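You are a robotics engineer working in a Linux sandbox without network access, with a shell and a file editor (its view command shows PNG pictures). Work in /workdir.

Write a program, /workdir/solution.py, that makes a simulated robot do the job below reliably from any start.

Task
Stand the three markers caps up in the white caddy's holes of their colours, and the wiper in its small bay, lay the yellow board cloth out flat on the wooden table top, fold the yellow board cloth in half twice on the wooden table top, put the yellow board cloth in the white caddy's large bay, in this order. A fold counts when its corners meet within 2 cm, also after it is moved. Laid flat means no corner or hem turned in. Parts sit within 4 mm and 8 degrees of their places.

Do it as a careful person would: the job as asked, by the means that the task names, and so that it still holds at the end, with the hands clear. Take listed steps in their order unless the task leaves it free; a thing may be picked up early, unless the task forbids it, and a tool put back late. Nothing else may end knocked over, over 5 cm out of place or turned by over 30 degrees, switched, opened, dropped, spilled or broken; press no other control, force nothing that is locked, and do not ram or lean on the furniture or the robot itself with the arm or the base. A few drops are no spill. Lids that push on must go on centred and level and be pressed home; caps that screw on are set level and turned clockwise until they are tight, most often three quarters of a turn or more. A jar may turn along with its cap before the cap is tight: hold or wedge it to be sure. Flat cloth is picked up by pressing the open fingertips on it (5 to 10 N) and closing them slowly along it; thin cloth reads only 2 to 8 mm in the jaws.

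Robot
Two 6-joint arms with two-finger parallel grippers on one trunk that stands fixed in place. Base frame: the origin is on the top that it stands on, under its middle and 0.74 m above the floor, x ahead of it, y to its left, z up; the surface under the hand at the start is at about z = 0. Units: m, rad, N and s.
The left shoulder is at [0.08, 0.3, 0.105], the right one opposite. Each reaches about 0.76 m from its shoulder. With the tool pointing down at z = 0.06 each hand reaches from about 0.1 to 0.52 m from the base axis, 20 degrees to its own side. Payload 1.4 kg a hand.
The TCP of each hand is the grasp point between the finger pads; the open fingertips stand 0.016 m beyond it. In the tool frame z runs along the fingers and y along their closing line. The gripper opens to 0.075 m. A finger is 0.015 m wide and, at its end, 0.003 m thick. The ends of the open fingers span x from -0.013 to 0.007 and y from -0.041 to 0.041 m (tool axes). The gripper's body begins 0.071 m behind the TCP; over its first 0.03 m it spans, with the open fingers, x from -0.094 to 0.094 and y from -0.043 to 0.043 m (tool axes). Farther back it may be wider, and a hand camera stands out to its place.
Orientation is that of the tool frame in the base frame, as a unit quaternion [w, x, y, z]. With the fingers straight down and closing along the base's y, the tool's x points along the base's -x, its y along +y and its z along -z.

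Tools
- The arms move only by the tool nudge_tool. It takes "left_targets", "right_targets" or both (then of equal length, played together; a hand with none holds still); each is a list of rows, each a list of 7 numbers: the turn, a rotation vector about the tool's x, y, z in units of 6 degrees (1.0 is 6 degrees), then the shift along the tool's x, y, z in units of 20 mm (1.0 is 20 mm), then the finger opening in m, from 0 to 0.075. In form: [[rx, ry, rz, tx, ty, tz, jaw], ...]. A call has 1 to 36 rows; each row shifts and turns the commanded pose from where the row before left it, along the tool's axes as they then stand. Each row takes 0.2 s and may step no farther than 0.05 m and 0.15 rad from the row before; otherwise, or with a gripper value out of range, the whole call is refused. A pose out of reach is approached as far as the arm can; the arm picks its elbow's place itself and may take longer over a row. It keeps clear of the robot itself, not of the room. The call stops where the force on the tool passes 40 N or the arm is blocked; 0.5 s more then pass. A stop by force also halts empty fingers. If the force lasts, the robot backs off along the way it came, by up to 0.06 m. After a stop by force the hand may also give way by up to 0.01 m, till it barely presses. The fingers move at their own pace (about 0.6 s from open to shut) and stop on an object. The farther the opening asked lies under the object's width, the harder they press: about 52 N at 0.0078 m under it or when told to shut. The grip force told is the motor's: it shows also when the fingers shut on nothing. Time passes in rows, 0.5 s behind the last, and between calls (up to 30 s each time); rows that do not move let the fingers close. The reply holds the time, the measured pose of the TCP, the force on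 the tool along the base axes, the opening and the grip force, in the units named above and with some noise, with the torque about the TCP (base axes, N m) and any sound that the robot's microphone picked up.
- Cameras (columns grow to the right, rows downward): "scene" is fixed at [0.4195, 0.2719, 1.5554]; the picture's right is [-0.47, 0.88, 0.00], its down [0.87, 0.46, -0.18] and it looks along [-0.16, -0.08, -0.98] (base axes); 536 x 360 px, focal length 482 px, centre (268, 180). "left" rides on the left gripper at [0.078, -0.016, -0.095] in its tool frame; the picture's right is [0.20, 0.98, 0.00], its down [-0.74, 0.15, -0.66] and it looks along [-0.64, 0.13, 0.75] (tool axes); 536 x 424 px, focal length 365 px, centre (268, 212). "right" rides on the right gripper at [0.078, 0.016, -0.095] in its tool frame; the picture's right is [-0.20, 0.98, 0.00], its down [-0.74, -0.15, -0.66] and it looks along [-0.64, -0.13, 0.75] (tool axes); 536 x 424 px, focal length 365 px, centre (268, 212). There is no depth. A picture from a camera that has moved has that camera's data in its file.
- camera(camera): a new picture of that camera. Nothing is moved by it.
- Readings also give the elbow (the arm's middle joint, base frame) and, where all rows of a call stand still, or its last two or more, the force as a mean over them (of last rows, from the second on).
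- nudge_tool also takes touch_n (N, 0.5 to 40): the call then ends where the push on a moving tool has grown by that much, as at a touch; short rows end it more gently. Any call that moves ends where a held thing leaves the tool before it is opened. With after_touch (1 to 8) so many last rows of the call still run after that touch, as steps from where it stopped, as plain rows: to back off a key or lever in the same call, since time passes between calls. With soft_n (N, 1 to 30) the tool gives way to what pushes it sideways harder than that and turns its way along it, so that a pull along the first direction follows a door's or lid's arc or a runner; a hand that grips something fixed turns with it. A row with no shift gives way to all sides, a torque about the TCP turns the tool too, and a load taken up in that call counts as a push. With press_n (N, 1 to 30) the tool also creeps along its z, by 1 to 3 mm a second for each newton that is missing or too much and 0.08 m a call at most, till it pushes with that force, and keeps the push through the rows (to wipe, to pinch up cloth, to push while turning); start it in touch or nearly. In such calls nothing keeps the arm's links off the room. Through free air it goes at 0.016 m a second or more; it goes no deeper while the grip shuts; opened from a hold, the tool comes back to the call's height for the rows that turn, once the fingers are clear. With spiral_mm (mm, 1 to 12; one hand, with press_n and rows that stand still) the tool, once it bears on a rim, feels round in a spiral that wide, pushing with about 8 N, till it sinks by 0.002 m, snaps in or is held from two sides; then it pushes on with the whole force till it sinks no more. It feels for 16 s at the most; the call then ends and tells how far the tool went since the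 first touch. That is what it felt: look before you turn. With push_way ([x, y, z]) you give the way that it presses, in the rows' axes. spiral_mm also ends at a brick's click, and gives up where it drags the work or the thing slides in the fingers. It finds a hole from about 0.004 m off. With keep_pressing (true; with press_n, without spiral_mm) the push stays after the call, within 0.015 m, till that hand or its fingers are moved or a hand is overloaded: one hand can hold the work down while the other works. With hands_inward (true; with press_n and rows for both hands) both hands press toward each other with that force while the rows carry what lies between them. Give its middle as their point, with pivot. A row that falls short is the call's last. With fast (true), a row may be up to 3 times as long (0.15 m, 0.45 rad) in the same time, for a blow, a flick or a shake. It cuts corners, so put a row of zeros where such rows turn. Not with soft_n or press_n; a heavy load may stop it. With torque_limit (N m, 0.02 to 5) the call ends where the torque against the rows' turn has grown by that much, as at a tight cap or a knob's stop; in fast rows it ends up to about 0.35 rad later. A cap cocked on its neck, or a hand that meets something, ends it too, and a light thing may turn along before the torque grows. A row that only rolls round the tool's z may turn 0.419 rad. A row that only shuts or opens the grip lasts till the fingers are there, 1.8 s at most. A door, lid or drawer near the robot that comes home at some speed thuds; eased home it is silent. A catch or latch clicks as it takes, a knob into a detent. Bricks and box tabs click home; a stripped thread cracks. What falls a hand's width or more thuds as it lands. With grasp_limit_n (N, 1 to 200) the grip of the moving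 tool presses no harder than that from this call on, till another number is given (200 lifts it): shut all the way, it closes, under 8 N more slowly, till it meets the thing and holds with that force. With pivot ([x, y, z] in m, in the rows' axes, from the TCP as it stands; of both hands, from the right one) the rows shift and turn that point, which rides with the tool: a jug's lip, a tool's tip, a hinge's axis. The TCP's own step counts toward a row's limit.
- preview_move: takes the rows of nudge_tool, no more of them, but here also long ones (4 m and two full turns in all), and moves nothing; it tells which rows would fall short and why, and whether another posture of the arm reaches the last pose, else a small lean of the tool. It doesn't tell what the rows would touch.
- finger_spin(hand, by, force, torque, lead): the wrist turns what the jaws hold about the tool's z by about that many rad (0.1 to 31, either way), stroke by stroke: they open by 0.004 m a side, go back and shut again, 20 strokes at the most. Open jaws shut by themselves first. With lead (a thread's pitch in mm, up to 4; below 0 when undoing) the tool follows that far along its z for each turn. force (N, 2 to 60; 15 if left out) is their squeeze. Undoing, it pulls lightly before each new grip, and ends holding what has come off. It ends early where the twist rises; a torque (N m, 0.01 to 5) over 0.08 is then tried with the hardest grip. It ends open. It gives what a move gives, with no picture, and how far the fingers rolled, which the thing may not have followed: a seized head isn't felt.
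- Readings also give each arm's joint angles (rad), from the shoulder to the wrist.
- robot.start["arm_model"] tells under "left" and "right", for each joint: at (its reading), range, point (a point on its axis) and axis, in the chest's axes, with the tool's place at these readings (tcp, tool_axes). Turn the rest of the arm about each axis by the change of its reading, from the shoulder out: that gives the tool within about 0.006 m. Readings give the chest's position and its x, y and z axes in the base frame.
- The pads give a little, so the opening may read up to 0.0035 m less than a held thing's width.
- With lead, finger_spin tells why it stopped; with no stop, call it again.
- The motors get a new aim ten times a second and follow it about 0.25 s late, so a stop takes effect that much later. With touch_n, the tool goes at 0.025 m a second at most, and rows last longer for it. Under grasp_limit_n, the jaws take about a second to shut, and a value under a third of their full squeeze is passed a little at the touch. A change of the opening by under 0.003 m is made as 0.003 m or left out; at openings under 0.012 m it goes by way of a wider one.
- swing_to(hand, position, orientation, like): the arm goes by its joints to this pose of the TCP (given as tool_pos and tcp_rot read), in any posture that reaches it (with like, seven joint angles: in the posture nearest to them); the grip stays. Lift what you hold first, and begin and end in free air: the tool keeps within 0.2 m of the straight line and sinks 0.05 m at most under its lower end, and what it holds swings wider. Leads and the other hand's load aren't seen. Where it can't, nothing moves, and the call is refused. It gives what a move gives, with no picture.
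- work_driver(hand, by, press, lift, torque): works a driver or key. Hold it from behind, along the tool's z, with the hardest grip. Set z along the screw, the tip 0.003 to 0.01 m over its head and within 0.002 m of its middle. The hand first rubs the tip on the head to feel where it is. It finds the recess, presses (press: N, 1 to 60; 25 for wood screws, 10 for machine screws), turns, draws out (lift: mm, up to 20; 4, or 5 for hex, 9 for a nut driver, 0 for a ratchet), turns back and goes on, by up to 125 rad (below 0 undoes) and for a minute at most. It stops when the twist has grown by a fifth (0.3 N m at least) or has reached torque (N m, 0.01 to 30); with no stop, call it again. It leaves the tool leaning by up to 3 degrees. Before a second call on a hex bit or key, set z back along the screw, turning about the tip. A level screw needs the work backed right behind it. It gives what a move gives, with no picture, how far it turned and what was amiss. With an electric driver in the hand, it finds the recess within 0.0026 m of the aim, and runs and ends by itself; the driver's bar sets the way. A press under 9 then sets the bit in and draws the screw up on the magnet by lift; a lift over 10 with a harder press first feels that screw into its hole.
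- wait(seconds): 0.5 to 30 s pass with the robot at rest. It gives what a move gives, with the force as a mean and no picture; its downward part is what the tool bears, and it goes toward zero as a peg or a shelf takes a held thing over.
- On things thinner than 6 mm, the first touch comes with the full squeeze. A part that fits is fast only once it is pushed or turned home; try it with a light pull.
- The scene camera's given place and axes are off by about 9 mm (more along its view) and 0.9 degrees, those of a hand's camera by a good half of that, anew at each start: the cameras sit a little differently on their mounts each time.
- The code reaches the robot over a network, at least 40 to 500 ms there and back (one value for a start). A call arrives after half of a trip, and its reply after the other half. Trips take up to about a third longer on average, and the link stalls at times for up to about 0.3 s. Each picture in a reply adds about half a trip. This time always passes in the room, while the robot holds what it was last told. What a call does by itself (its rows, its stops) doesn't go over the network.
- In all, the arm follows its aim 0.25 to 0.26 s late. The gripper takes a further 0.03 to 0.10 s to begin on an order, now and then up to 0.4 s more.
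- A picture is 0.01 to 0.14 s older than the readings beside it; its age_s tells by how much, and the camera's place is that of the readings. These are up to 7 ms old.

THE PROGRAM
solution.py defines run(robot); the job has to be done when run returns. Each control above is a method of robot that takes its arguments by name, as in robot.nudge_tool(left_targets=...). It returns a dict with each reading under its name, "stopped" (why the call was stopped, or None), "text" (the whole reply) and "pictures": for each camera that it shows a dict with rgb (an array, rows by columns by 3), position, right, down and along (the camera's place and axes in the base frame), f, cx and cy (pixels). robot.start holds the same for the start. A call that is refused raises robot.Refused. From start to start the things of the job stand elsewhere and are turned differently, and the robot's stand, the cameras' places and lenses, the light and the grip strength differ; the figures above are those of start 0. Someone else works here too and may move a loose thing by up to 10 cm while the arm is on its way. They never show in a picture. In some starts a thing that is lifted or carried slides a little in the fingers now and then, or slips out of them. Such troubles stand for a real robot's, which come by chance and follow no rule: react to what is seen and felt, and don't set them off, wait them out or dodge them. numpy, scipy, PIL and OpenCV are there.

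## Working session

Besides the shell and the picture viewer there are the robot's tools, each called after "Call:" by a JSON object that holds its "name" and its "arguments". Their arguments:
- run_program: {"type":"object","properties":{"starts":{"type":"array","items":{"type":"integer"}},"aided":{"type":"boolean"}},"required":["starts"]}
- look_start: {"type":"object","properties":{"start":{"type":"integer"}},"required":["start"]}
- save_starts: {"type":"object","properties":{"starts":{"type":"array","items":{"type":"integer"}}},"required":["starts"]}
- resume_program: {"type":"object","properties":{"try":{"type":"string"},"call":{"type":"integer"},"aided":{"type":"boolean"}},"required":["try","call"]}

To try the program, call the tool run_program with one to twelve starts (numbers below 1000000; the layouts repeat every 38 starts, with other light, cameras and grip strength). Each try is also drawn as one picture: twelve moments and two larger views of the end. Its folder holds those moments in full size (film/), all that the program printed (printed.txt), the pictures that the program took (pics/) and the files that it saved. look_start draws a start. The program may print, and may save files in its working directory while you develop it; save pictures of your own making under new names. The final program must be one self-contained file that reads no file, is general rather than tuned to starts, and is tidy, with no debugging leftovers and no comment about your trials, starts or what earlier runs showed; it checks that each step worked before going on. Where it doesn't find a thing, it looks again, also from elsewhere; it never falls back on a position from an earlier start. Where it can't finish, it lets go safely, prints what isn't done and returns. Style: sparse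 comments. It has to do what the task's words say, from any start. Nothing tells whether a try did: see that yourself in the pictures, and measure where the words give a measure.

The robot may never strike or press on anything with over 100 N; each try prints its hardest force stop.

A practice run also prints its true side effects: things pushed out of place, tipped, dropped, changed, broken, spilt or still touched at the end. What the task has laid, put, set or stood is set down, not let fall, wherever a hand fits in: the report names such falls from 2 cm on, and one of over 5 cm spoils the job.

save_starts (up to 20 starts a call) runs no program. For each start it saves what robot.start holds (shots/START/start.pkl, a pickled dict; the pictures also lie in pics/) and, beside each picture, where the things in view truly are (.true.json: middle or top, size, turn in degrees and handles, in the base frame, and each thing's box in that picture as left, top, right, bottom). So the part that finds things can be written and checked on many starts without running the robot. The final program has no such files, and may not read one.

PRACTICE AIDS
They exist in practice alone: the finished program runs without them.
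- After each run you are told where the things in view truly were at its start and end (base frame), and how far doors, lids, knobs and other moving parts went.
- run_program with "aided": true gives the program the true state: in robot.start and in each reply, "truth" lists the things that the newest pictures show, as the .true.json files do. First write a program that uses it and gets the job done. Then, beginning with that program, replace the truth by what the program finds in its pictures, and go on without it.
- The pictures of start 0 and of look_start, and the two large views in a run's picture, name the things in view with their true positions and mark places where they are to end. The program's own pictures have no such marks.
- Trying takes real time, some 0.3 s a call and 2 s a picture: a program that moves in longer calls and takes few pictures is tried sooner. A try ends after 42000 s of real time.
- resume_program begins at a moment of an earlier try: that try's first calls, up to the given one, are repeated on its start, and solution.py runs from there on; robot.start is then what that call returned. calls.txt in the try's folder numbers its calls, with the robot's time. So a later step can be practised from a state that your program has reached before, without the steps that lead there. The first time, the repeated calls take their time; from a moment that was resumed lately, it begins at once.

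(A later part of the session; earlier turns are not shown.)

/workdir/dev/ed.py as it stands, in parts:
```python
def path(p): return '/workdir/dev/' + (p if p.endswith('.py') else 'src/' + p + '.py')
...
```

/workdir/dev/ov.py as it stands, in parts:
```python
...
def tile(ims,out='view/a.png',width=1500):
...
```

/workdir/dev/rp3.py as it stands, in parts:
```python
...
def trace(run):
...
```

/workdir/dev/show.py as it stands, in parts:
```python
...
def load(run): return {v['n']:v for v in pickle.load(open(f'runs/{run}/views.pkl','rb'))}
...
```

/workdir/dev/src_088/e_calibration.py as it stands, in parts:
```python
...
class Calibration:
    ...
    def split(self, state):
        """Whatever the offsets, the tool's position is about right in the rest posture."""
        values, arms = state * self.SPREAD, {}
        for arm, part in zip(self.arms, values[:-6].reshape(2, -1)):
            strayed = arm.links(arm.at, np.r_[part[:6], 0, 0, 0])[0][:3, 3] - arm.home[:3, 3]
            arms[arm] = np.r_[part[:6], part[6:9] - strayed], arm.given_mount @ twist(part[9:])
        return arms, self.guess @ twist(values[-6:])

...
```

```bash
cd /workdir && cat dev/rp2.py dev/rp3.py dev/rp4.py dev/rp5.py dev/rp6.py; ls runs | tail -15; ls runs/088_start153 runs/088_start153/pics | tail -22
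```

```text
# rp2.py run: replays the survey's calibration and the cloth loop's decisions from a clean run's pictures -> runs/<run>/passes.pkl
import sys; sys.path.insert(0,'/workdir/dev'); from rp import *
from scipy.spatial.transform import Rotation
class Replay:
    class Refused(Exception): pass
    def __init__(s,M,run):
        s.M=M; s.start=pickle.load(open(f"/workdir/shots/{run.split('start')[1]}/start.pkl",'rb')); s.P=pics(run); s.i=0
        s.arms={n:M.Arm(n,s.start) for n in ('left','right')}
    def reply(s):
        r=dict(clock=1,stopped=None,text='')
        for n,a in s.arms.items():
            q=Rotation.from_matrix(a.read_pose[:3,:3]).as_quat(); r.update({n+'_tool_pos':a.read_pose[:3,3].tolist(),n+'_tcp_rot':[q[3],*q[:3]],n+'_joint angles':np.insert(a.joints,2,0).tolist(),n+'_width':max(a.jaw,.003),n+'_grasp_force':30*(a.jaw==0)})
        return r
    def nudge_tool(s,**k):
        M=s.M
        for n,a in s.arms.items():
            P=a.read_pose
            for row in k.get(n+'_targets',[]):
                row=np.array(row); P=P@M.twist(np.r_[row[:3]*M.rad(6),row[3:6]*.02]); q=a.solve(P,a.joints,margin=-.05); a.jaw=row[6]
                if q is not None: a.joints=q
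            a.read_pose=a.forward(a.joints)
        return s.reply()
    def snap(s,p,seed=None):
        if p['side']!='scene':
            a=s.arms[p['side']]; a.read_pose=s.M.given_pose(p)@s.M.inverse(a.given_mount)
            for seed in ([a.joints] if seed is None else [])+[None,a.joints,a.at]:
                q=a.solve(a.read_pose,seed,margin=-.05)
                if q is not None: a.joints=q; break
    def camera(s,camera):
        p=s.P[s.i]; s.i+=1; assert p['side']==camera,(s.i,p['side'],camera); s.snap(p)
        return dict(s.reply(),pictures={camera:rgb(p)})
def setup(run,M=None):
    M=M or module(f'/workdir/runs/{run}/solution.py'); robot=Replay(M,run); bench=M.Bench(robot); f=f'/workdir/runs/{run}/cal.pkl'
    if not os.path.exists(f):
        bench.survey(); pickle.dump((bench.casts,bench.caddy,[(a.offsets,a.mount) for a in (bench.left,bench.right)]),open(f,'wb'))
    bench.casts,bench.caddy,arms=pickle.load(open(f,'rb'))
    for a,(o,m) in zip((bench.left,bench.right),arms): a.offsets,a.mount=o,m
    def view(i,width=.075):
        p=robot.P[i]
        if p['side']=='scene': return M.View(rgb(p),None,bench.casts['scene'])
        robot.snap(p,1); robot.arms[p['side']].jaw=width; a=getattr(bench,p['side']); a.read(robot.reply()); v=M.View(rgb(p),a,bench.casts[p['side']]); v.i=i; return v
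    return M,robot.P,bench,view
def kind(p):
    x,y,z=p['position']; ax,ay,az=p['along']
    if p['side']=='scene': return 's'
    if az>0.1: return 'h'
    return 'm' if z>.19 else 'c'
def passes(run):
    M,P,bench,view=setup(run); K=[kind(p) for p in P]; n=len(P)
    pos=np.array([p['position'] for p in P]); first=[i for i in range(30,n) if P[i]['side']=='right'][0]-2
    out=[]; i=first+1
    while i<n:
        j=i
        while j<n and K[j] in 'ms' and not (j>i and P[j]['call']-P[j-1]['call']>5): j+=1
        k=j
        while k<n and K[k] not in 'ms' : k+=1
        out.append((list(range(i,j)),list(range(j,k)))); i=max(k,i+1)
    return out
if __name__=='__main__':
    for run in sys.argv[1:]:
        M,P,bench,view=setup(run); print(run,[np.degrees(a.offsets[:6]).round(1).tolist() for a in (bench.left,bench.right)],(bench.caddy[:3,3]*1000).round(1))
# rp3.py run: per pass quad + action + spreads -> runs/<run>/trace.pkl
import sys; sys.path.insert(0,'/workdir/dev'); from rp2 import *
def mm(x): return (np.array(x)*1000).round().astype(int).tolist()
def trace(run):
    M,P,bench,view=setup(run); out=[]
    for ms,cs in passes(run):
        hand=[i for i in ms if P[i]['side']!='scene']
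        if not hand: continue
        both=len({P[i]['side'] for i in hand})>1
        vs=[view(i) for i in hand]; o=M.Outline(vs,.002)
        if not o.found: out.append(dict(ms=ms,cs=cs,quad=None)); continue
        z=.002 if o.share>.7 else .004 if o.share>.37 else .008
        if not both: o=M.Outline(vs,z)
        try: q=o.quad(M.AHEAD)
        except Exception: q=None
        out.append(dict(ms=ms,cs=cs,both=both,quad=q and vars(q),act=''.join(kind(P[i]).upper() if P[i]['side']=='left' else kind(P[i]) for i in cs),call=P[ms[0]]['call']))
    pickle.dump(out,open(f'/workdir/runs/{run}/trace.pkl','wb'))
for run in sys.argv[1:]: trace(run)
import sys,pickle,numpy as np
def mm(x): return (np.array(x)*1000).round().astype(int).tolist()
for run in sys.argv[1:]:
    T=pickle.load(open(f'/workdir/runs/088_start{run}/trace.pkl','rb')); s=''
    for t in T:
        q=t['quad']
        if not q: s+='? '; continue
        a=t['act']; a='U' if 'h' in a else {'':'s','Cc':'L','CcCcCc':'F'}.get(a,a)
        s+='%d%s '%(round(q['share']*100),a)
    print(run,len(T),s); print()
# rp5.py scale run:k,k,.. : top views of passes
import sys; sys.path.insert(0,'/workdir/dev'); from rp2 import *; from ov import tile
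def mm(x): return (np.array(x)*1000).round().astype(int).tolist()
def top(M,vs,box,step,z=.002):
    pl=M.Plan(box[:2],box[2:],step); tot=0; W=1e-9
    for v in vs:
        e=v.camera.position; w=(pl.draw(v,v.clear,z)>0.99)/((pl.x-e[0])**2+(pl.y-e[1])**2+e[2]**2)**6
        tot=tot+w[...,None]*pl.draw(v,np.float32(v.picture['rgb']),z); W=W+w
    im=tot/W[...,None]; im=np.clip(im*215/np.percentile(im,98),0,255).astype(np.uint8)
    return np.ascontiguousarray(im.transpose(1,0,2)[::-1,::-1])
if __name__=='__main__':
    ims=[]
    for a in sys.argv[2:]:
        r,ks=a.split(':'); run='088_start'+r; M,P,bench,view=setup(run); T=pickle.load(open(f'/workdir/runs/{run}/trace.pkl','rb'))
        for k in map(int,ks.split(',')):
            t=T[k]; im=top(M,[view(i) for i in t['ms'] if P[i]['side']!='scene'],(.15,.52,-.06,.32),.001/float(sys.argv[1])); q=t['quad']
            cv2.putText(im,f"{r}:{k} {q['share']:.2f} {t['act'] or 's'}",(2,12),0,.42,(255,255,255),1); ims.append(im)
    tile(ims,width=1920)
import pickle,numpy as np
from collections import Counter
def mm(x): return (np.array(x)*1000).round().astype(int).tolist()
tot=Counter()
for run in (142,143,145,146,148,150,151,153):
    T=pickle.load(open(f'/workdir/runs/088_start{run}/trace.pkl','rb'))
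    for k,t in enumerate(T[1:],1):
        q=t['quad']
        if q and T[k-1].get('act')=='' and T[k-1]['quad']['share']>.9 and q['share']>.9:
            why=[]
            if np.abs(q['lengths']-.292).max()>.012: why.append('len')
            if q['dents'].max()>.011: why.append('dent')
            if q['blunts'].max()>.0105: why.append('blunt')
            if np.degrees(q['skews']).max()>3.5: why.append('skew')
            if q['corners'][:,0].min()<.169: why.append('near')
            nxt=T[k+1] if k+1<len(T) else {}
            res=('F '+('ok' if nxt.get('act','').startswith('CcCCC') else 'bad') if nxt['quad']['share']<.55 else 'F?') if t['act']=='CcCcCc' else t['act'][:5]
            print(run,k,'%.2f'%q['share'],mm(q['lengths']),mm(q['dents']),mm(q['blunts']),np.degrees(q['skews']).max().round(1),mm(q['corners'][:2,0]),*why,'->',res); tot[' '.join(why)]+=1
print(tot)
087_start139
087_start140
087_start141
088_start142
088_start143
088_start144
088_start145
088_start146
088_start147
088_start148
088_start149
088_start150
088_start151
088_start152
088_start153
960_right.json
960_right.png
963_left.json
963_left.png
965_left.json
965_left.png
966_right.json
966_right.png
972_right.json
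972_right.png
978_right.json
978_right.png
990_left.json
990_left.png
991_right.json
991_right.png
993_left.json
993_left.png
994_right.json
994_right.png
996_left.json
996_left.png
```

```bash
cd /workdir && cat dev/src/a_base.py dev/src/b_motion.py
```

```text
"""Tidies markers, a wiper and a board cloth into a caddy with a two-armed robot."""
from contextlib import suppress
from copy import copy
from functools import partial
from itertools import cycle, product

import cv2
import numpy as np
from scipy import ndimage
from scipy.optimize import least_squares
from scipy.spatial.transform import Rotation

UP = np.array([0.0, 0.0, 1.0])
DOWN = np.diag([-1.0, 1.0, -1.0])
JOINTS = [0, 1, 3, 4, 5, 6]
ELBOW = np.eye(6)[2]
JAW_OPEN = 0.075
TIP = 0.016
rad = np.radians


class Failed(Exception):
    """A step could not be done."""


class Setback(Failed):
    """Something went amiss that another try may mend."""


def rot(vector):
    return cv2.Rodrigues(np.array(vector, float))[0]


def rotvec(matrix):
    return Rotation.from_matrix(matrix).as_rotvec()


def nearest_rotation(matrix):
    u, _, v = np.linalg.svd(matrix)
    return u @ v


def unit(vector):
    return np.asarray(vector, float) / (np.linalg.norm(vector) + 1e-12)


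def distance(a, b):
    return float(np.linalg.norm(np.subtract(a, b)))


def wrap(angle, period=2 * np.pi):
    return (angle + period / 2) % period - period / 2


def bearing(vector):
    return float(np.arctan2(vector[1], vector[0]))


def heading(angle):
    return np.array([np.cos(angle), np.sin(angle), 0.0])


def at_height(point, z):
    return np.array([point[0], point[1], z], float)


def crossing(lines):
    """The point nearest to these lines, each a point and a way, and how far they miss it."""
    planes, start = [np.eye(3) - np.outer(way, way) for _, way in lines], lines[-1][0]
    pull = sum(plane @ (point - start) for plane, (point, _) in zip(planes, lines))
    nearest = start + np.linalg.lstsq(sum(planes), pull, rcond=1e-6)[0]
    return nearest, max(np.linalg.norm(plane @ (nearest - point)) for plane, (point, _) in zip(planes, lines))


def frame(position, axes):
    pose = np.eye(4)
    pose[:3, :3], pose[:3, 3] = axes, position
    return pose


def flat_frame(x, y, yaw, z=0.0):
    return frame([x, y, z], rot(yaw * UP))


def twist(vector):
    return frame(vector[3:6], rot(vector[:3]))


def inverse(pose):
    return frame(-pose[:3, :3].T @ pose[:3, 3], pose[:3, :3].T)


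def apply(pose, points):
    return np.asarray(points, float) @ pose[:3, :3].T + pose[:3, 3]


def shifted(pose, shift):
    return frame(pose[:3, 3] + shift, pose[:3, :3])


def blend(a, b, share):
    turn = rotvec(a[:3, :3].T @ b[:3, :3])
    return frame(a[:3, 3] + share * (b[:3, 3] - a[:3, 3]), a[:3, :3] @ rot(share * turn))


def pointing(position, yaw, lean=0.0):
    """Tool pose with the fingers down, leaning forward along yaw; the jaws close across yaw."""
    return frame(position, rot(yaw * UP) @ rot([0, -lean, 0]) @ DOWN)


class Camera:
    def __init__(self, pose, picture):
        self.pose, self.f = pose, picture["f"]
        self.centre = np.array([picture["cx"], picture["cy"]]) - 0.5
        self.position = pose[:3, 3]

    def project(self, points):
        local = (np.asarray(points, float) - self.position) @ self.pose[:3, :3]
        return local[..., :2] / np.maximum(local[..., 2:], 1e-3) * self.f + self.centre

    def rays(self, pixels):
        flat = (np.asarray(pixels, float) - self.centre) / self.f
        return np.concatenate([flat, np.ones_like(flat[..., :1])], -1) @ self.pose[:3, :3].T

    def on_plane(self, pixels, z):
        rays = self.rays(pixels)
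        return self.position + rays * (z - self.position[2]) / np.minimum(rays[..., 2:], -1e-3)


def given_pose(picture):
    axes = np.array([picture["right"], picture["down"], picture["along"]]).T
    return frame(picture["position"], nearest_rotation(axes))


class Arm:
    """Kinematics of one arm. Its offsets (six of the joints, three of the base) and its camera mount get calibrated."""

    def __init__(self, side, start):
        model, chest = start["arm_model"][side], np.array(start["chest position"])
        self.side = side
        self.at = np.array(model["at"])[JOINTS]
        self.limits = np.array(model["range"])[JOINTS]
        self.points = np.array(model["point"])[JOINTS] + chest
        self.axes = np.array([unit(a) for a in np.array(model["axis"])[JOINTS]])
        self.home = frame(model["tcp"] + chest, nearest_rotation(np.array(model["tool_axes"]).T))
        self.base = at_height(self.points[0], 0.0)
        self.offsets = np.zeros(9)
        self.jaw = start[side + "_width"]
        self.load = np.zeros((0, 3))
        self.read(start)
        self.given_mount = inverse(self.read_pose) @ given_pose(start["pictures"][side])
        self.mount = self.given_mount

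    def read(self, reply):
        w, x, y, z = reply[self.side + "_tcp_rot"]
        self.read_pose = frame(reply[self.side + "_tool_pos"], Rotation.from_quat([x, y, z, w]).as_matrix())
        self.joints = np.array(reply[self.side + "_joint angles"])[JOINTS]
        self.width, self.squeeze = reply[self.side + "_width"], reply[self.side + "_grasp_force"]

    def links(self, joints, offsets):
        pose, points, axes = frame(offsets[6:], np.eye(3)), [], []
        for point, axis, angle in zip(self.points, self.axes, joints + offsets[:6] - self.at):
            points.append(apply(pose, point))
            axes.append(pose[:3, :3] @ axis)
            turn = rot(axis * angle)
            pose = pose @ frame(point - turn @ point, turn)
        return pose @ self.home, np.array(points), np.array(axes)

    def forward(self, joints):
        """The tool's pose as it is read at these joint readings."""
        return self.links(joints, np.zeros(9))[0]

    def true_pose(self, joints):
        return self.links(joints, self.offsets)[0]

    def skeleton(self, joints):
        """Points along the links, the hand and its camera."""
        pose, points, _ = self.links(joints, self.offsets)
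        bends = np.r_[points, apply(pose, [[0, 0, -0.1], [0.1, 0, -0.11], [0, 0, -0.09], [0, 0, -0.02]])]
        return np.concatenate([np.linspace(a, b, int(distance(a, b) / 0.025) + 2) for a, b in zip(bends, bends[1:])])

    def correction(self, joints, offsets=None):
        return self.links(joints, self.offsets if offsets is None else offsets)[0] @ inverse(self.forward(joints))

    @property
    def pose(self):
        return self.correction(self.joints) @ self.read_pose

    @property
    def position(self):
        return self.pose[:3, 3]

    def solve(self, goal, seed=None, margin=0.02):
        """Joint readings that put the true tool at the goal, or None."""
        if seed is None:
            toward = bearing(goal[:3, 3] - self.base) * self.axes[0, 2]
            seed = [toward, 0.5, 1.4, 1.2, 1.57, 0.0]
        lowest, highest = self.limits[:, 0] + margin + 3 * max(margin, 0) * ELBOW, self.limits[:, 1] - margin
        joints, sizes = seed + ELBOW * max(0.3 - seed[2], 0), [np.inf] * 4
        for _ in range(40):
            pose, points, axes = self.links(joints, self.offsets)
            error = np.r_[goal[:3, 3] - pose[:3, 3], 0.3 * rotvec(goal[:3, :3] @ pose[:3, :3].T)]
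            sizes.append(np.linalg.norm(error))
            if sizes[-1] < 1e-4:
                return joints
            if sizes[-1] > 0.9 * sizes[-5]:
                break
            jacobian = np.c_[np.cross(axes, pose[:3, 3] - points), 0.3 * axes].T
            step = np.linalg.solve(jacobian.T @ jacobian + 2e-5 * np.eye(6), jacobian.T @ error)
            step *= min(1.0, 0.5 / np.abs(step).max())
            joints = np.clip(joints + step, lowest, highest)
        return None

    def within_reach(self, goal, seed=None, margin=0.05):
        """The goal, leaning away from the arm's base (or back) by as little as it takes to reach it."""
        across = np.cross(unit(at_height(goal[:3, 3], 0.0) - self.base), UP)
        for lean in rad([0, 4, 8, 12, 16, 20, -8, 25, 30, -16, 36, 42, 50, 60, 70]):
            pose = frame(goal[:3, 3], rot(across * lean) @ goal[:3, :3])
            if self.solve(pose, seed, margin) is not None:
                return pose
        raise Setback(f"the {self.side} hand cannot reach {np.round(goal[:3, 3], 2)}")

    def trace(self, poses, joints):
        """Joint readings along straight lines through the poses."""
        route, count = [], 4 if len(poses) < 5 else 1
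        for a, b in zip(poses, poses[1:]):
            for k in range(count):
                joints = self.solve(blend(a, b, (k + 1) / count), joints, margin=-0.03)
                if joints is None:
                    raise Setback(f"the {self.side} hand cannot reach {np.round(b[:3, 3], 2)}")
                route.append(joints)
        return route


CLUTTER_TOP, ARM_GAP = 0.095, 0.125
PARK = {"left": rad(45), "right": rad(5)}
HAND_POINTS = np.array([(x, y * side, z) for side in (-1, 1) for x, y, z in (
    (0, 0.04, TIP), (-0.094, 0.043, -0.071), (0.1, 0.043, -0.071), (0.11, 0.03, -0.11), (-0.04, 0.04, -0.18))])


def as_rows(poses, jaws):
    steps = [inverse(a) @ b for a, b in zip(poses, poses[1:])]
    return [np.r_[rotvec(step[:3, :3]) / rad(6), step[:3, 3] / 0.02, min(jaw, JAW_OPEN)].tolist() for step, jaw in zip(steps, jaws)]


class Body:
    """Moves the arms through true poses and keeps their readings."""

    def __init__(self, robot):
        self.robot = robot
        self.left, self.right = Arm("left", robot.start), Arm("right", robot.start)
        self.posts = []

    def call(self, tool, **arguments):
        reply = getattr(self.robot, tool)(**arguments)
        if "clock" in reply:
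            self.left.read(reply)
            self.right.read(reply)
        return reply

    def play(self, paths, openings=None, **options):
        """Runs paths of read poses, one row a pose. Returns why it stopped early, or None."""
        rows = {}
        for arm, path in paths.items():
            jaws = [arm.jaw] * len(path) if openings is None else arm.jaw * np.array(openings)
            rows[arm.side + "_targets"], arm.jaw = as_rows([arm.read_pose] + path, jaws), jaws[-1]
        for first in range(0, len(next(iter(rows.values()))), 36):
            stopped = self.call("nudge_tool", **{k: v[first:first + 36] for k, v in rows.items()}, **options)["stopped"]
            if stopped:
                return stopped
        return None

    def follow(self, routes, speed, spin=0.66, **options):
        """Runs equally long lists of joint readings together, in rows that start and end softly."""
        curves = {arm: [arm.read_pose] + [arm.forward(joints) for joints in route] for arm, route in routes.items()}
        cost = np.max([[max(distance(a[:3, 3], b[:3, 3]) / speed, np.linalg.norm(rotvec(a[:3, :3].T @ b[:3, :3])) / spin, 1e-6)
                        for a, b in zip(curve, curve[1:])] for curve in curves.values()], 0)
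        times = np.r_[0, np.cumsum(cost)]
        count = int(np.ceil(times[-1] / 0.2))
        weights = np.ones(count + 1 if count > 1 else 1)
        weights[[0, -1]] = 0.5
        marks = np.interp(np.cumsum(weights) / weights.sum() * times[-1], times, np.arange(len(times)))
        indices = np.minimum(marks.astype(int), len(cost) - 1)
        stopped = self.play({arm: [blend(curve[i], curve[i + 1], m - i) for i, m in zip(indices, marks)]
                             for arm, curve in curves.items()}, **options)
        if not stopped and max(distance(arm.read_pose[:3, 3], curve[-1][:3, 3]) for arm, curve in curves.items()) > 0.035:
            return "the arm fell short"
        return stopped

    def glide(self, routes, speed=0.15, **options):
        """Straight lines through the true poses of each arm's route."""
        return self.follow({arm: arm.trace([arm.pose] + route, arm.joints) for arm, route in routes.items()}, speed, **options)

    def go(self, arm, *route, speed=0.15, **options):
        return self.glide({arm: list(route)}, speed, **options)

    def allows(self, arm, route):
        """Whether the hand can follow the route, with room to spare toward its base."""
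        route = [shifted(pose, 0.008 * unit(arm.base - at_height(pose[:3, 3], 0))) for pose in route]
        try:
            poses = [arm.forward(joints) for joints in arm.trace([arm.pose] + route, arm.joints)]
        except Setback:
            return False
        rows = as_rows([arm.read_pose] + poses, [arm.jaw] * len(poses))
        return "short" not in self.robot.preview_move(**{arm.side + "_targets": rows})["text"]

    def miss(self, arm, goal):
        """How far, seen from above, the load or else the TCP is from where the goal would have it."""
        points = arm.load if len(arm.load) else np.zeros((1, 3))
        return np.linalg.norm((apply(arm.pose, points) - apply(goal, points))[:, :2], axis=1).max()

    def settle(self, arm, goal, tolerance=0.001, tries=4):
        """Friction holds each joint back, but by the same amount whenever it comes from the same side."""
        route = arm.trace([arm.pose, goal, shifted(goal, -0.01 * UP)], arm.joints)
        joints, side = route[3], np.sign(route[-1] - route[3])
        if np.abs(joints - arm.joints).max() > 0.06:
            self.follow({arm: route[:3] + [joints - 0.02 * side]}, 0.1)
        for _ in range(tries):
            self.play({arm: [arm.forward(joints - back * side) for back in (0.018, 0.018, 0.011, 0.005, 0)]})
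            if self.miss(arm, goal) < tolerance and abs(arm.position[2] - goal[2, 3]) < 0.003:
                break

    def grip(self, jaws, rows=1, **options):
        for arm, jaw in jaws.items():
            arm.jaw = jaw
        return self.play({arm: [arm.read_pose] * rows for arm in jaws}, **options)

    def gap(self, left, right):
        """The distance between the arms at these joint readings."""
        return np.linalg.norm(self.left.skeleton(left)[:, None] - self.right.skeleton(right), axis=2).min()

    def headroom(self, arm, joints):
        """How far the hand and its load are above whatever may stand on the table."""
        points = apply(arm.true_pose(joints), np.r_[HAND_POINTS, arm.load])
        tops = np.full(len(points), CLUTTER_TOP)
        for post in self.posts:
            tops = np.maximum(tops, post[2] + np.minimum(0.015, 0.15 - 1.4 * np.linalg.norm(points[:, :2] - post[:2], axis=1)))
        return float((points[:, 2] - tops).min())

    def over_posts(self, pose):
        """The pose, raised if the fingers would come near a standing marker."""
        return shifted(pose, 0.055 * UP * any(distance(pose[:2, 3], post[:2]) < 0.085 for post in self.posts))

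    def rise(self, arm, joints):
        """Joint readings on the way straight up from these ones until the hand is clear."""
        route, start = [joints], arm.true_pose(joints)
        for height in np.arange(0.015, 0.2, 0.015):
            if self.headroom(arm, route[-1]) > 0:
                break
            pose = arm.within_reach(shifted(start, UP * height), route[-1], margin=0.0)
            route.append(arm.solve(pose, route[-1], margin=0.0))
        return route

    def passage(self, arm, start, goal):
        """Joint readings that lead up from the start, over everything and down to the goal."""
        up, down = self.rise(arm, start), self.rise(arm, goal)[::-1]
        shares = np.linspace(0, 1, 21)[1:-1, None]
        for hump in np.arange(0, 0.8, 0.05):
            over = up[-1] + shares * (down[0] - up[-1]) - hump * np.sin(np.pi * shares) * np.eye(6)[1]
            if min(self.headroom(arm, joints) for joints in over) > -0.005:
                break
        return up[1:] + list(over) + down

    def rehearse(self, legs):
        """The routes for these goals in turn, and how near they bring the arms to each other."""
        now, plan, gaps = {arm: arm.joints for arm in (self.left, self.right)}, [], []
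        for leg in legs:
            routes = {arm: self.passage(arm, now[arm], goal) for arm, goal in leg.items()}
            longest = max(map(len, routes.values()))
            plan.append({arm: route + route[-1:] * (longest - len(route)) for arm, route in routes.items()})
            for k in range(longest):
                now.update({arm: route[k] for arm, route in plan[-1].items()})
                gaps.append(self.gap(*now.values()))
        return min(gaps), plan

    def parking(self, arm):
        return arm.solve(pointing(arm.base + 0.2 * heading(PARK[arm.side]) + 0.14 * UP, PARK[arm.side], 0.2))

    def travel(self, goals, speed=0.22):
        """Takes each arm to a pose or to joint readings, from free air to free air. An empty hand gives way."""
        goals = {arm: goal if np.ndim(goal) == 1 else arm.solve(goal) for arm, goal in goals.items()}
        if any(goal is None for goal in goals.values()):
            raise Setback("a place is out of reach")
        singly = [{arm: goal} for arm, goal in goals.items()]
        orders = [[goals]] + [singly, singly[::-1]] * (len(goals) > 1)
        orders += [[{arm: self.parking(arm)}] + sorted(singly, key=lambda leg: arm in leg)
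                   for arm in (self.right, self.left) if arm.jaw > 0 and list(goals) != [arm]]
        for _ in range(3):
            plans = []
            for legs in orders:
                plans.append(self.rehearse(legs))
                if plans[-1][0] > min(ARM_GAP, self.gap(self.left.joints, self.right.joints) - 0.005):
                    break
            stopped = None
            for routes in max(plans, key=lambda plan: plan[0])[1]:
                stopped = stopped or self.follow(routes, speed)
            if not stopped:
                return
        raise Setback(f"an arm was stopped on its way: {stopped}")

    def park(self, *arms):
        for arm in arms:
            arm.jaw = JAW_OPEN
        self.travel({arm: self.parking(arm) for arm in arms})
```

```bash
cd /workdir && ls runs/088_start153; ls runs/088_start153/pics | grep png | sort -n | tail -8; cat dev/rp.py; cat dev/ov.py; python3 dev/rp4.py 142 143 144 145 146 147 148 149 150 151 152 153 | cut -c1-1500
```

```text
cal.pkl
calls.txt
film
film.png
pics
printed.txt
solution.py
trace.pkl
1339_left.png
1341_left.png
1357_left.png
1359_left.png
1361_left.png
1363_left.png
1365_left.png
1367_left.png
# replay helpers for clean runs (only pics/ + calls.txt)
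import sys,pickle,glob,json,os,re; sys.path.insert(0,'/workdir/dev'); import numpy as np, cv2
import importlib.util
def module(path):
    spec=importlib.util.spec_from_file_location('sol',path); M=importlib.util.module_from_spec(spec); spec.loader.exec_module(M); return M
def pics(run):
    fs=sorted((f for f in glob.glob(f'/workdir/runs/{run}/pics/*.json') if not os.path.basename(f).startswith('000_')),key=lambda f:int(os.path.basename(f).split('_')[0]))
    calls=[(int(l.split()[0]),float(l.split()[1])) for l in open(f'/workdir/runs/{run}/calls.txt') if 'camera' in l]
    assert len(calls)==len(fs),(len(calls),len(fs))
    return [dict(json.load(open(f)),file=f[:-5]+'.png',side=f[:-5].split('_')[-1],call=c,t=t) for f,(c,t) in zip(fs,calls)]
def rgb(p): return dict(p,rgb=cv2.imread(p['file'])[...,::-1].copy())
import numpy as np, cv2
from PIL import Image
def overlay(view,cam,items,scale=2,box=None,gain=1.4):
    from lib import apply, inverse
    im=cv2.resize(np.clip(view.picture['rgb']*gain,0,255).astype(np.uint8),None,fx=scale,fy=scale,interpolation=cv2.INTER_CUBIC)
    U=[]
    for model,pose in items:
        u=cam.project(apply(pose,model(apply(inverse(pose),cam.position))[0])); U.append(u)
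        for p in u: cv2.circle(im,tuple(np.round((p+0.5)*scale-0.5).astype(int).tolist()),1,(255,0,255),-1)
    if box=='auto':
        U=np.concatenate(U); a=np.maximum(U.min(0)-12,0); b=U.max(0)+12; box=(*a,*b)
    if box is not None: b=(np.array(box)*scale).astype(int); im=im[b[1]:b[3],b[0]:b[2]]
    return im
def tile(ims,out='view/a.png',width=1500):
    x=y=h=0; P=[]
    for im in ims:
        if x+im.shape[1]>width and x>0: x=0;y+=h;h=0
        P.append((x,y)); x+=im.shape[1]+2; h=max(h,im.shape[0]+2)
    W=Image.new('RGB',(max(p[0]+i.shape[1] for p,i in zip(P,ims)),y+h))
    for p,im in zip(P,ims): W.paste(Image.fromarray(im),p)
    W.save(out)
142 144 31U 7C 82Ccc 96s 98L 97s 97Ccc 98s 99L 96s 97Ccccc 94s 97CcC 97s 99U 2s 25U 12C 55L 86L 87U 6C 52U 13C 50U 9C 83L 95L 95L 94L 94L 93U 12s 31U 3C 55U 12C 87L 33U 9C 83L 86U 16U 12C 95s 97L 95s 97L 97L 97s 97Cccc 97s 98F 50CcCCC 26U 6C 85L 96s 97L 94s 94L 94L 89U 3C 58U 12CC 87CcC 96s 97F 49U 6C 43U 13C 89Ccc 95s 97F 49U 6C 81L 97s 97F 49U 46U 14U 5CC 80Ccccc 80L 80U 21U 11C 87Ccc 94L 91U 7s 32U 7C 51U 10C 86Ccc 96s 97Ccc 96s 96L 98s 98L 98s 97L 45U 5C 78L 95s 97L 92L 96s 97L 96Ccc 93s 98L 97s 97Ccc 93s 98U 13C 80Ccc 97s 97Ccc 94s 96L 96s 97F 49U 11C 74L 96s 97L 97s 98F 50CcCCC 26c 23c 3C 28s 28s 27CC 

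143 41 30U 3C 53U 5C 73L 76L 71U 9C 42U 7C 83L 98s 99Ccc 97s 99Ccc 97s 98Ccc 91L 53U 6s 34U 13s 26U 21C 77L 96s 97Ccc 88U 22C 30U 9C 83L 93s 96F 49CcCCC 26c 26c 2C 28s 27s 28CC 

144 254 30U 8C 24U 4C 26U 15C 96s 97L 96s 97Ccc 96s 98L 23U 5C 89L 97s 98L 97s 98L 95s 97L 21U 19C 64CcCcC 65U 8C 60U 9C 67U 4C 42U 15C 53U 6C 88L 85L 96s 97F 49U 9C 80L 95L 95L 94U 11C 93L 97s 97L 94s 96L 98s 99F 50U 14CC 86L 97s 98F 49U 5C 56U 7C 84L 94s 97L 96s 96L 93s 97Ccc 95s 97L 92s 97L 97U 12C 87L 25U 10C 94s 95L 23U 8C 82L 97s 97L 96s 96CcCC 95s 98L 97s 97L 95L 96L 97s 97L 96s 98F 49U 19U 7C 70Ccc 85L 84U 15C 85L 98s 98L 98L 96L 89U 9C 95s 95L 68U 6C 76U 5C 89L 97s 98CcC 97s 97L 96s 99F 49CcCCC 25c 25U 10C 67L 84Cccc 97s 99L 98s 98F 50U 10C 90L 97s 98Ccc 95s 95L 97s 98L 98s 99L 95L 98s 97U 12C 86L 98s 98L 97s 96L 98s 97L 95s 95L 30U 11CC 81L 72U 8C 85L 97s 97F 48U 7C 87L 97s 97L 34U 6C 65U 10C 62L 83L 97s 98F 49U 6C 73L 95s 98Ccc 97s 98CcC 96s 97L 96s 98L 97s 97Ccccc 96s 97U 18C 45U 15C 90Ccc 97s 98L 93s 95L 94s 97L 95s 98L 98s 97L 98s 98U 16C 83L 97s 96L 94s 98F 50CcCCC 25c 26U 8C 51U 6C 85L 96s 98F 50U 7C 87L 98s 99L 97s 98L 96CcCC 29U 9C 94s 98F 51CcCCC 25c 3C 27U 10CC 88Cccc 95s 97F 49U 15C 81L 78L 97s 99F 50CcCCC 25c 3C 27CC 

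145 105 30U 8C 68L 78CcC 98s 100L 99s 99F 49CcCCC 25c 2C 28s 26s 26s 26U 9C 88Ccc 97s 98L 97s 97L 96s 98L 94s 97L 98s 98L 98s 99U 17C 87L 98s 98L 98s 99CcC 97s 99L 98s 98L 98s 99L 98s 99L 99s 100F 49U 10CC 26U 8C 80L 97s 98Ccc 96s 97L 98s 98L 96L 96L 96U 16C 94s 97L 97s 98L 96s 98F 49U 8C 81Ccc 96s 99L 99s 100L 99s 100L 97s 98Ccc 98s 99L 98s 99U 8C 94L 96L 94L 93U 10C 80CcCc 98s 99F 49U 8C 86L 96L 92U 10C 82L 99s 99L 99s 99F 50CcCCC 26c 2C 29CC 

146 62 30U 8C 87Ccc 99s 100F 49U 7CC 94s 99Ccc 99s 99L 100s 100L 98L 99s 99CcCcCcCc 92L 99s 98L 96s 99Ccc 98s 99U 2s 50U 12s 29U 27U 6C 83CcCc 83U 7C 23U 8C 80L 97s 98F 50U 6C 17U 12C 78L 97L 97s 99F 48CcCCC 26c 26U 8C 92F 99s 99L 99s 100L 97s 99Ccccc 97s 98F 49CcCCC 26c 2C 27CC 

147 13 29U 8C 64U 15C 70U 4C 88Ccc 97s 98F 49CcCCC 25c ? 26CC 

148 46 30U 6CC 61U 12C 82L 97s 98F 49U 6CC 74L 73U 9C 84Ccccc 94s 96F 50U 6C 91Ccc 96s 98F 49CcCCC 25c 25U 3s 27U 10C 79Ccc 97s 99L 93s 93Ccc 96s 98L 93s 94L 97s 98CcCC 95U 20C 91Ccccc 96s 99F 50CcCCC 25c 2C 27CC 

149 266 30U 7C 89Ccc 98s 99F 49CcCCC 24c 25U 5C 85CcCc 27U 5C 67L 81L 97s 99F 48U 8C 81L 97L 98s 99F 50CcCCC 25c 2C 26U 14CC 93L 98s 98L 97s 100L 98s 99L 98s 100L 99s 99Ccccc 95U 6C 57U 6C 52U 2CC 21U 9C 63CcCC 64U 7CCC 30U 6s 30U 8C 80L 80U 5C 58L 55U 9C 78Ccc 76L 68U 8C 76L 73U 9C 88Ccc 90U 19C 68U 11C 86Ccc 93L 94s 96L 94s 95L 92s 96L 94s 96L 95s 95U 11s 38U 10C 65L 83L 94L 20U 7C 82L 95s 96L 95s 96L 95s 95L 96L 95L 96s 96U 5C 83L 93U 15C 80Ccc 94s 94L 95s 95L 95s 95L 95L 95L 90U 6C 86L 95L 91L 92L 85U 5C 87L 92CcC 82U 6s 29U 4C 59U 7C 71L 94L 92U 19U 7C 63CccC 85L 91L 93L 90U 21C 85CcC 92L 93Ccc 96s 96L 95L 96s 97L 95s 97U 6s 31U 5C 54U 21s 54L 55U 2C 45U 4C 79L 93s 96L 96s 97L 96s 97L 95s 97L 96s 97L 96s 95U 7C 61U 13C 83Ccc 96L 95L 95L 96L 95L 95U 9CCC 75CcCc 91L 79U 5C 78L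 94s 96L 95s 96L 95s 97L 94L 93s 96L 95s 97L 95CCCC 94L 95s 96L 95s 95L 96s 95L 94L 93s 95L 95s 97U 10C 83CcCcCcc 93s 94L 94s 94L 95s 94L 96s 95L 96s 96L 96s 95U 9C 71Ccc 79L 94s 95L 93L 81U 15C 87L 94s 95L 92s 93Ccc 92L 93s 94L 93s 95Ccc 95s 95U 9C 84Ccc 86U 9C 78L 93L 94s 95Ccccc 95s 95L 95s 96L 95s 96L 94s 95U 18C 

150 15 31U 7C 64L 63CcC 74CcCC 93s 98L 84L 98L 98s 98F 48CcCCC 25c 3C 27CC 

151 76 31U 4C 82CcCc 50U 16C 57U 11C 81L 98s 98L 98s 99F 49CcCCC 24c 25U 11s 30U 8s 22U 6C 36U 8C 92CcC 93L 93L 93L 90U 8C 75Ccccc 76Ccccc 77L 83L 87L 97s 100L 100s 100F 50U 14C 79Ccc 97s 99L 95s 95L 95L 94U 8CC 91CcC 20U 3C 65CcC 23U 13CC 87L 96s 96L 98s 98F 50U 9C 81L 94s 95L 96L 95L 94U 12C 79Ccc 97s 98F 50CcCCC 26c 26c 2C 29s 28CC 

152 269 30U 9C 31U 5C 97s 98L 80U 5C 79Cccc 96s 98CcCC 92L 95L 95U 8C 78Ccccc 97s 95Ccc 97s 97CcC 92s 95CcC 94L 95s 93L 95s 95CCCC 92CcCcCcCc 96s 93L 97s 93CcCcCcCc 95s 95CcCc 94s 96CcC 93s 95L 94s 94U 8CCC 87Cccc 93s 96F 48CcCCC 26c 25U 7C 85L 84U 6CC 35U 5C 83L 95s 96CcC 95s 93CcCcCcCc 95s 95L 95s 94L 96s 94L 95s 94U 5C 66L 67Ccc 68L 68U 8C 75L 78L 80U 12s 35U 2C 57U 22C 84Ccccc 86L 69Ccc 60U 16C 72L 72L 83CcC 92L 88U 9C 72L 23U 5C 49U 3C 51U 5C 58U 5C 52U 12C 80L 72U 3C 57U 5C 62U 10C 58L 76U 6C 67U 8C 77CcC 92s 91Ccc 87U 15C 83L 93s 94Ccc 94s 94L 95s 94L 94s 94L 96s 94CcCc 97s 96U 6C 88L 19U 5C 80L 94s 95Ccc 90L 91L 90U 11s 43U 12C 35U 14C 82L 95s 94Ccccc 95s 95L 96s 94L 96s 95L 95s 93CcC 93s 91U 15C 80L 94s 94L 95s 95L 95s 94L 95s 94L 96s 94L 96s 94U 7C 74U 12C 44U 16C 50U 14C 56L 89L 92L 90L 88U 6C 78Cccc 95s 94L 94s 92CcCC 93L 94L 95s 93CcCC 90U 5C 49U 9C 73L 73L 78Ccc 93s 89Ccccc 84L 93s 91L 91Ccc 88U 6C 90Ccc 93s 93L 93s 93L 93s 92CcCcCcCc 92Cccc 92L 93s 95CcCCC 94s 95U 17C 84Ccccc 85L 73U 8C 84L 93s 94L 92L 94s 93L 94s 94L 95s 95L 94s 95U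 27C 36U 10C 81Ccc 93s 93U 9C 76L 90L 88U 6C 45U 10C 94s 94L 94s 94CcCC 89U 8C 73Ccc 94s 95L 80Ccccc 92L 92Cccc 18U 10C 91Ccc 

153 49 30U 4CC 83Ccc 100s 101F 51U 4C 80L 71U 4C 24U 16s 54U 15U 8CC 83L 99s 100L 99s 100F 50U 4CC 65U 7C 66L 81CcCcC 100L 100s 99L 99s 99L 99s 99Cccc 98s 100Ccccc 97L 96s 99F 50U ? 26U 11C 84Ccc 100s 100F 50CcCCC 26c 3C 27CC 
```

```bash
cd /workdir && python3 - <<'E'
import sys; sys.path.insert(0,'dev')
from ov import tile
import cv2,numpy as np,glob,os
ims=[]
for r in (153,145,142,151):
    fs=sorted(glob.glob(f'runs/088_start{r}/pics/*.png'),key=lambda f:int(os.path.basename(f).split('_')[0]))[-2:]
    for f in fs:
        im=cv2.imread(f)[...,::-1][40:290,140:400]
        im=cv2.resize(np.clip(im*1.0*215/np.percentile(im,97),0,255).astype(np.uint8),None,fx=1.8,fy=1.8,interpolation=cv2.INTER_CUBIC)
        cv2.putText(im,str(r),(4,16),0,.6,(255,0,0),2); ims.append(im)
tile(ims,width=1900)
E
cat runs/088_start153/printed.txt | tail
```

```text
(no output)
```

View /workdir/view/a.png

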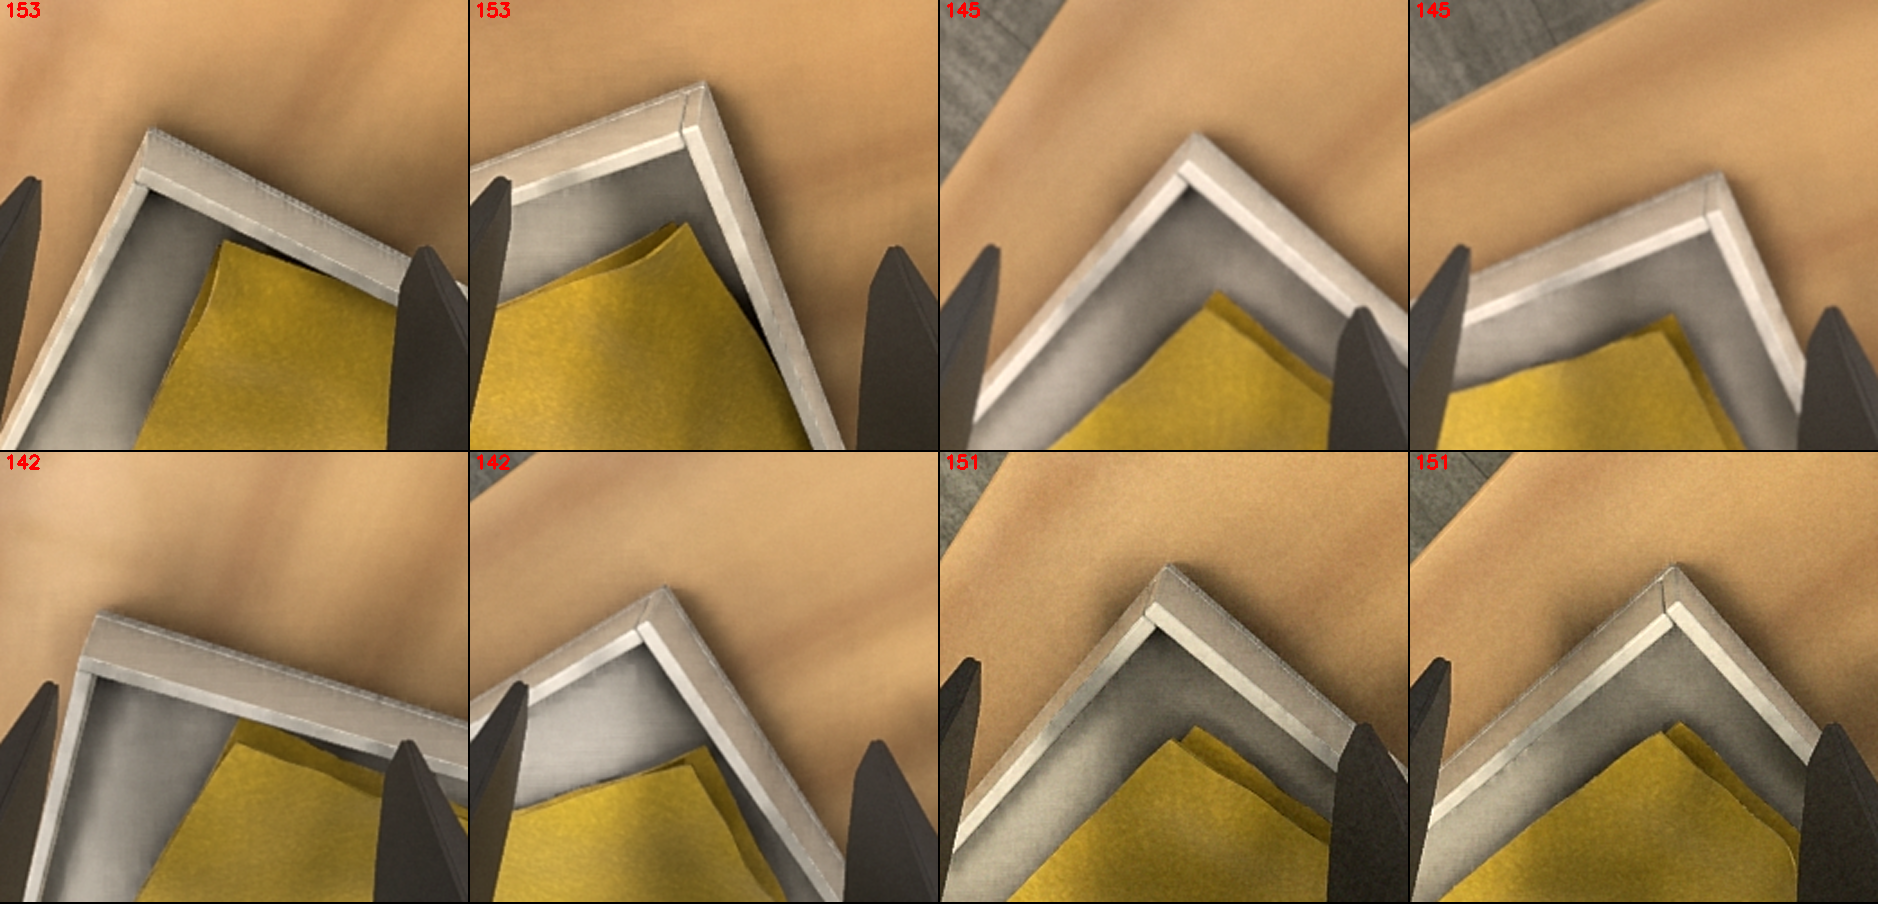

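```bash
cd /workdir && python3 - <<'E'
import pickle,numpy as np
def mm(x): return (np.array(x)*1000).round().astype(int).tolist()
for r in (142,143,144,145,146,147,148,150,151,153):
    T=pickle.load(open(f'runs/088_start{r}/trace.pkl','rb'))
    k=max(i for i,t in enumerate(T) if t['quad'] and .45<t['quad']['share']<.55)
    print(r)
    for t in T[k:]:
        q=t['quad']
        if q and q['share']>.15: print('   %.3f'%q['share'],mm(q['lengths']),mm(q['dents']),mm(q['corners'][2,:2]),t['act'])
E
ls runs/088_start153/film; tail -30 runs/088_start153/calls.txt | cut -c1-150
```

```text
142
   0.497 [301, 153, 299, 143] [3, 3, 7, 2] [475, -21] CcCCC
   0.263 [131, 158, 136, 164] [2, 21, 9, 4] [485, -40] c
   0.232 [126, 149, 131, 149] [3, 20, 8, 5] [474, -34] c
   0.285 [138, 157, 165, 159] [2, 17, 5, 4] [429, 598] 
   0.280 [138, 157, 160, 161] [2, 18, 7, 2] [416, 591] 
   0.274 [156, 135, 159, 162] [14, 3, 9, 3] [410, 590] CC
143
   0.487 [296, 148, 292, 148] [3, 1, 5, 3] [487, -27] CcCCC
   0.259 [135, 161, 140, 154] [2, 10, 4, 6] [500, -25] c
   0.260 [130, 165, 139, 156] [5, 14, 6, 5] [501, -27] c
   0.277 [143, 167, 144, 156] [4, 12, 6, 4] [449, 619] 
   0.274 [143, 165, 145, 152] [5, 12, 4, 4] [439, 606] 
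   0.276 [143, 165, 144, 155] [5, 13, 4, 5] [437, 607] CC
144
   0.497 [298, 148, 298, 149] [4, 3, 4, 2] [475, -26] CcCCC
   0.253 [146, 155, 144, 155] [3, 2, 6, 3] [483, -26] c
   0.267 [149, 154, 153, 161] [2, 3, 9, 3] [431, 594] CC
145
   0.496 [297, 141, 297, 146] [2, 3, 4, 3] [474, -7] CcCCC
   0.261 [132, 159, 146, 164] [4, 16, 12, 3] [493, -19] c
   0.286 [145, 163, 155, 162] [2, 14, 12, 3] [433, 600] CC
146
   0.493 [295, 145, 299, 145] [2, 2, 4, 1] [476, -24] CcCCC
   0.261 [147, 157, 143, 155] [3, 8, 3, 3] [488, -20] c
   0.272 [152, 156, 153, 159] [2, 3, 6, 2] [434, 598] CC
147
   0.493 [296, 147, 298, 147] [4, 2, 3, 3] [478, -36] CcCCC
   0.251 [144, 146, 145, 167] [3, 2, 12, 5] [476, -47] c
   0.261 [141, 145, 157, 157] [4, 2, 6, 5] [430, 597] CC
148
   0.504 [301, 144, 301, 148] [3, 3, 6, 2] [483, -43] CcCCC
   0.252 [149, 137, 151, 161] [2, 3, 7, 4] [474, -52] c
   0.267 [151, 148, 155, 158] [3, 3, 6, 2] [428, 596] CC
150
   0.484 [301, 139, 293, 145] [2, 2, 3, 2] [466, -22] CcCCC
   0.253 [146, 156, 141, 154] [5, 7, 7, 2] [475, -24] c
   0.270 [151, 153, 156, 155] [2, 4, 5, 3] [424, 589] CC
151
   0.498 [299, 151, 299, 144] [3, 3, 6, 2] [478, -32] CcCCC
   0.255 [132, 157, 142, 155] [3, 16, 6, 4] [483, -42] c
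   0.259 [133, 158, 146, 163] [3, 15, 10, 4] [485, -44] c
   0.286 [145, 162, 160, 163] [2, 11, 9, 2] [438, 602] 
   0.283 [137, 168, 154, 162] [8, 18, 10, 3] [434, 595] CC
153
   0.500 [300, 146, 298, 150] [2, 2, 4, 2] [487, -4] CcCCC
   0.261 [137, 160, 144, 155] [2, 9, 6, 4] [499, 2] c
   0.272 [129, 156, 160, 153] [4, 14, 8, 6] [425, 598] CC
00_0s.png
01_48s.png
02_127s.png
03_194s.png
04_303s.png
05_470s.png
06_723s.png
07_894s.png
08_1106s.png
09_1364s.png
10_1862s.png
11_2169s.png
1269 2115.3 s camera
1270 2119.3 s nudge_tool
1271 2119.5 s camera
1272 2122.6 s nudge_tool
1273 2124.2 s nudge_tool
1274 2125.2 s nudge_tool
1275 2130.8 s nudge_tool
1276 2132.3 s nudge_tool
1277 2133.2 s nudge_tool
1278 2135.9 s nudge_tool
1279 2140.5 s nudge_tool
1280 2142.6 s nudge_tool
1281 2144.1 s nudge_tool
1282 2145.2 s nudge_tool
1283 2146.5 s nudge_tool
1284 2147.8 s nudge_tool
1285 2149.5 s nudge_tool
1286 2151.4 s nudge_tool
1287 2151.6 s camera
1288 2153.5 s nudge_tool
1289 2153.7 s camera
1290 2156.0 s nudge_tool
1291 2156.2 s camera
1292 2158.3 s nudge_tool
1293 2158.5 s camera
1294 2161.8 s nudge_tool
1295 2161.9 s camera
1296 2164.9 s nudge_tool
1297 2165.1 s camera
1298 2169.2 s nudge_tool
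```

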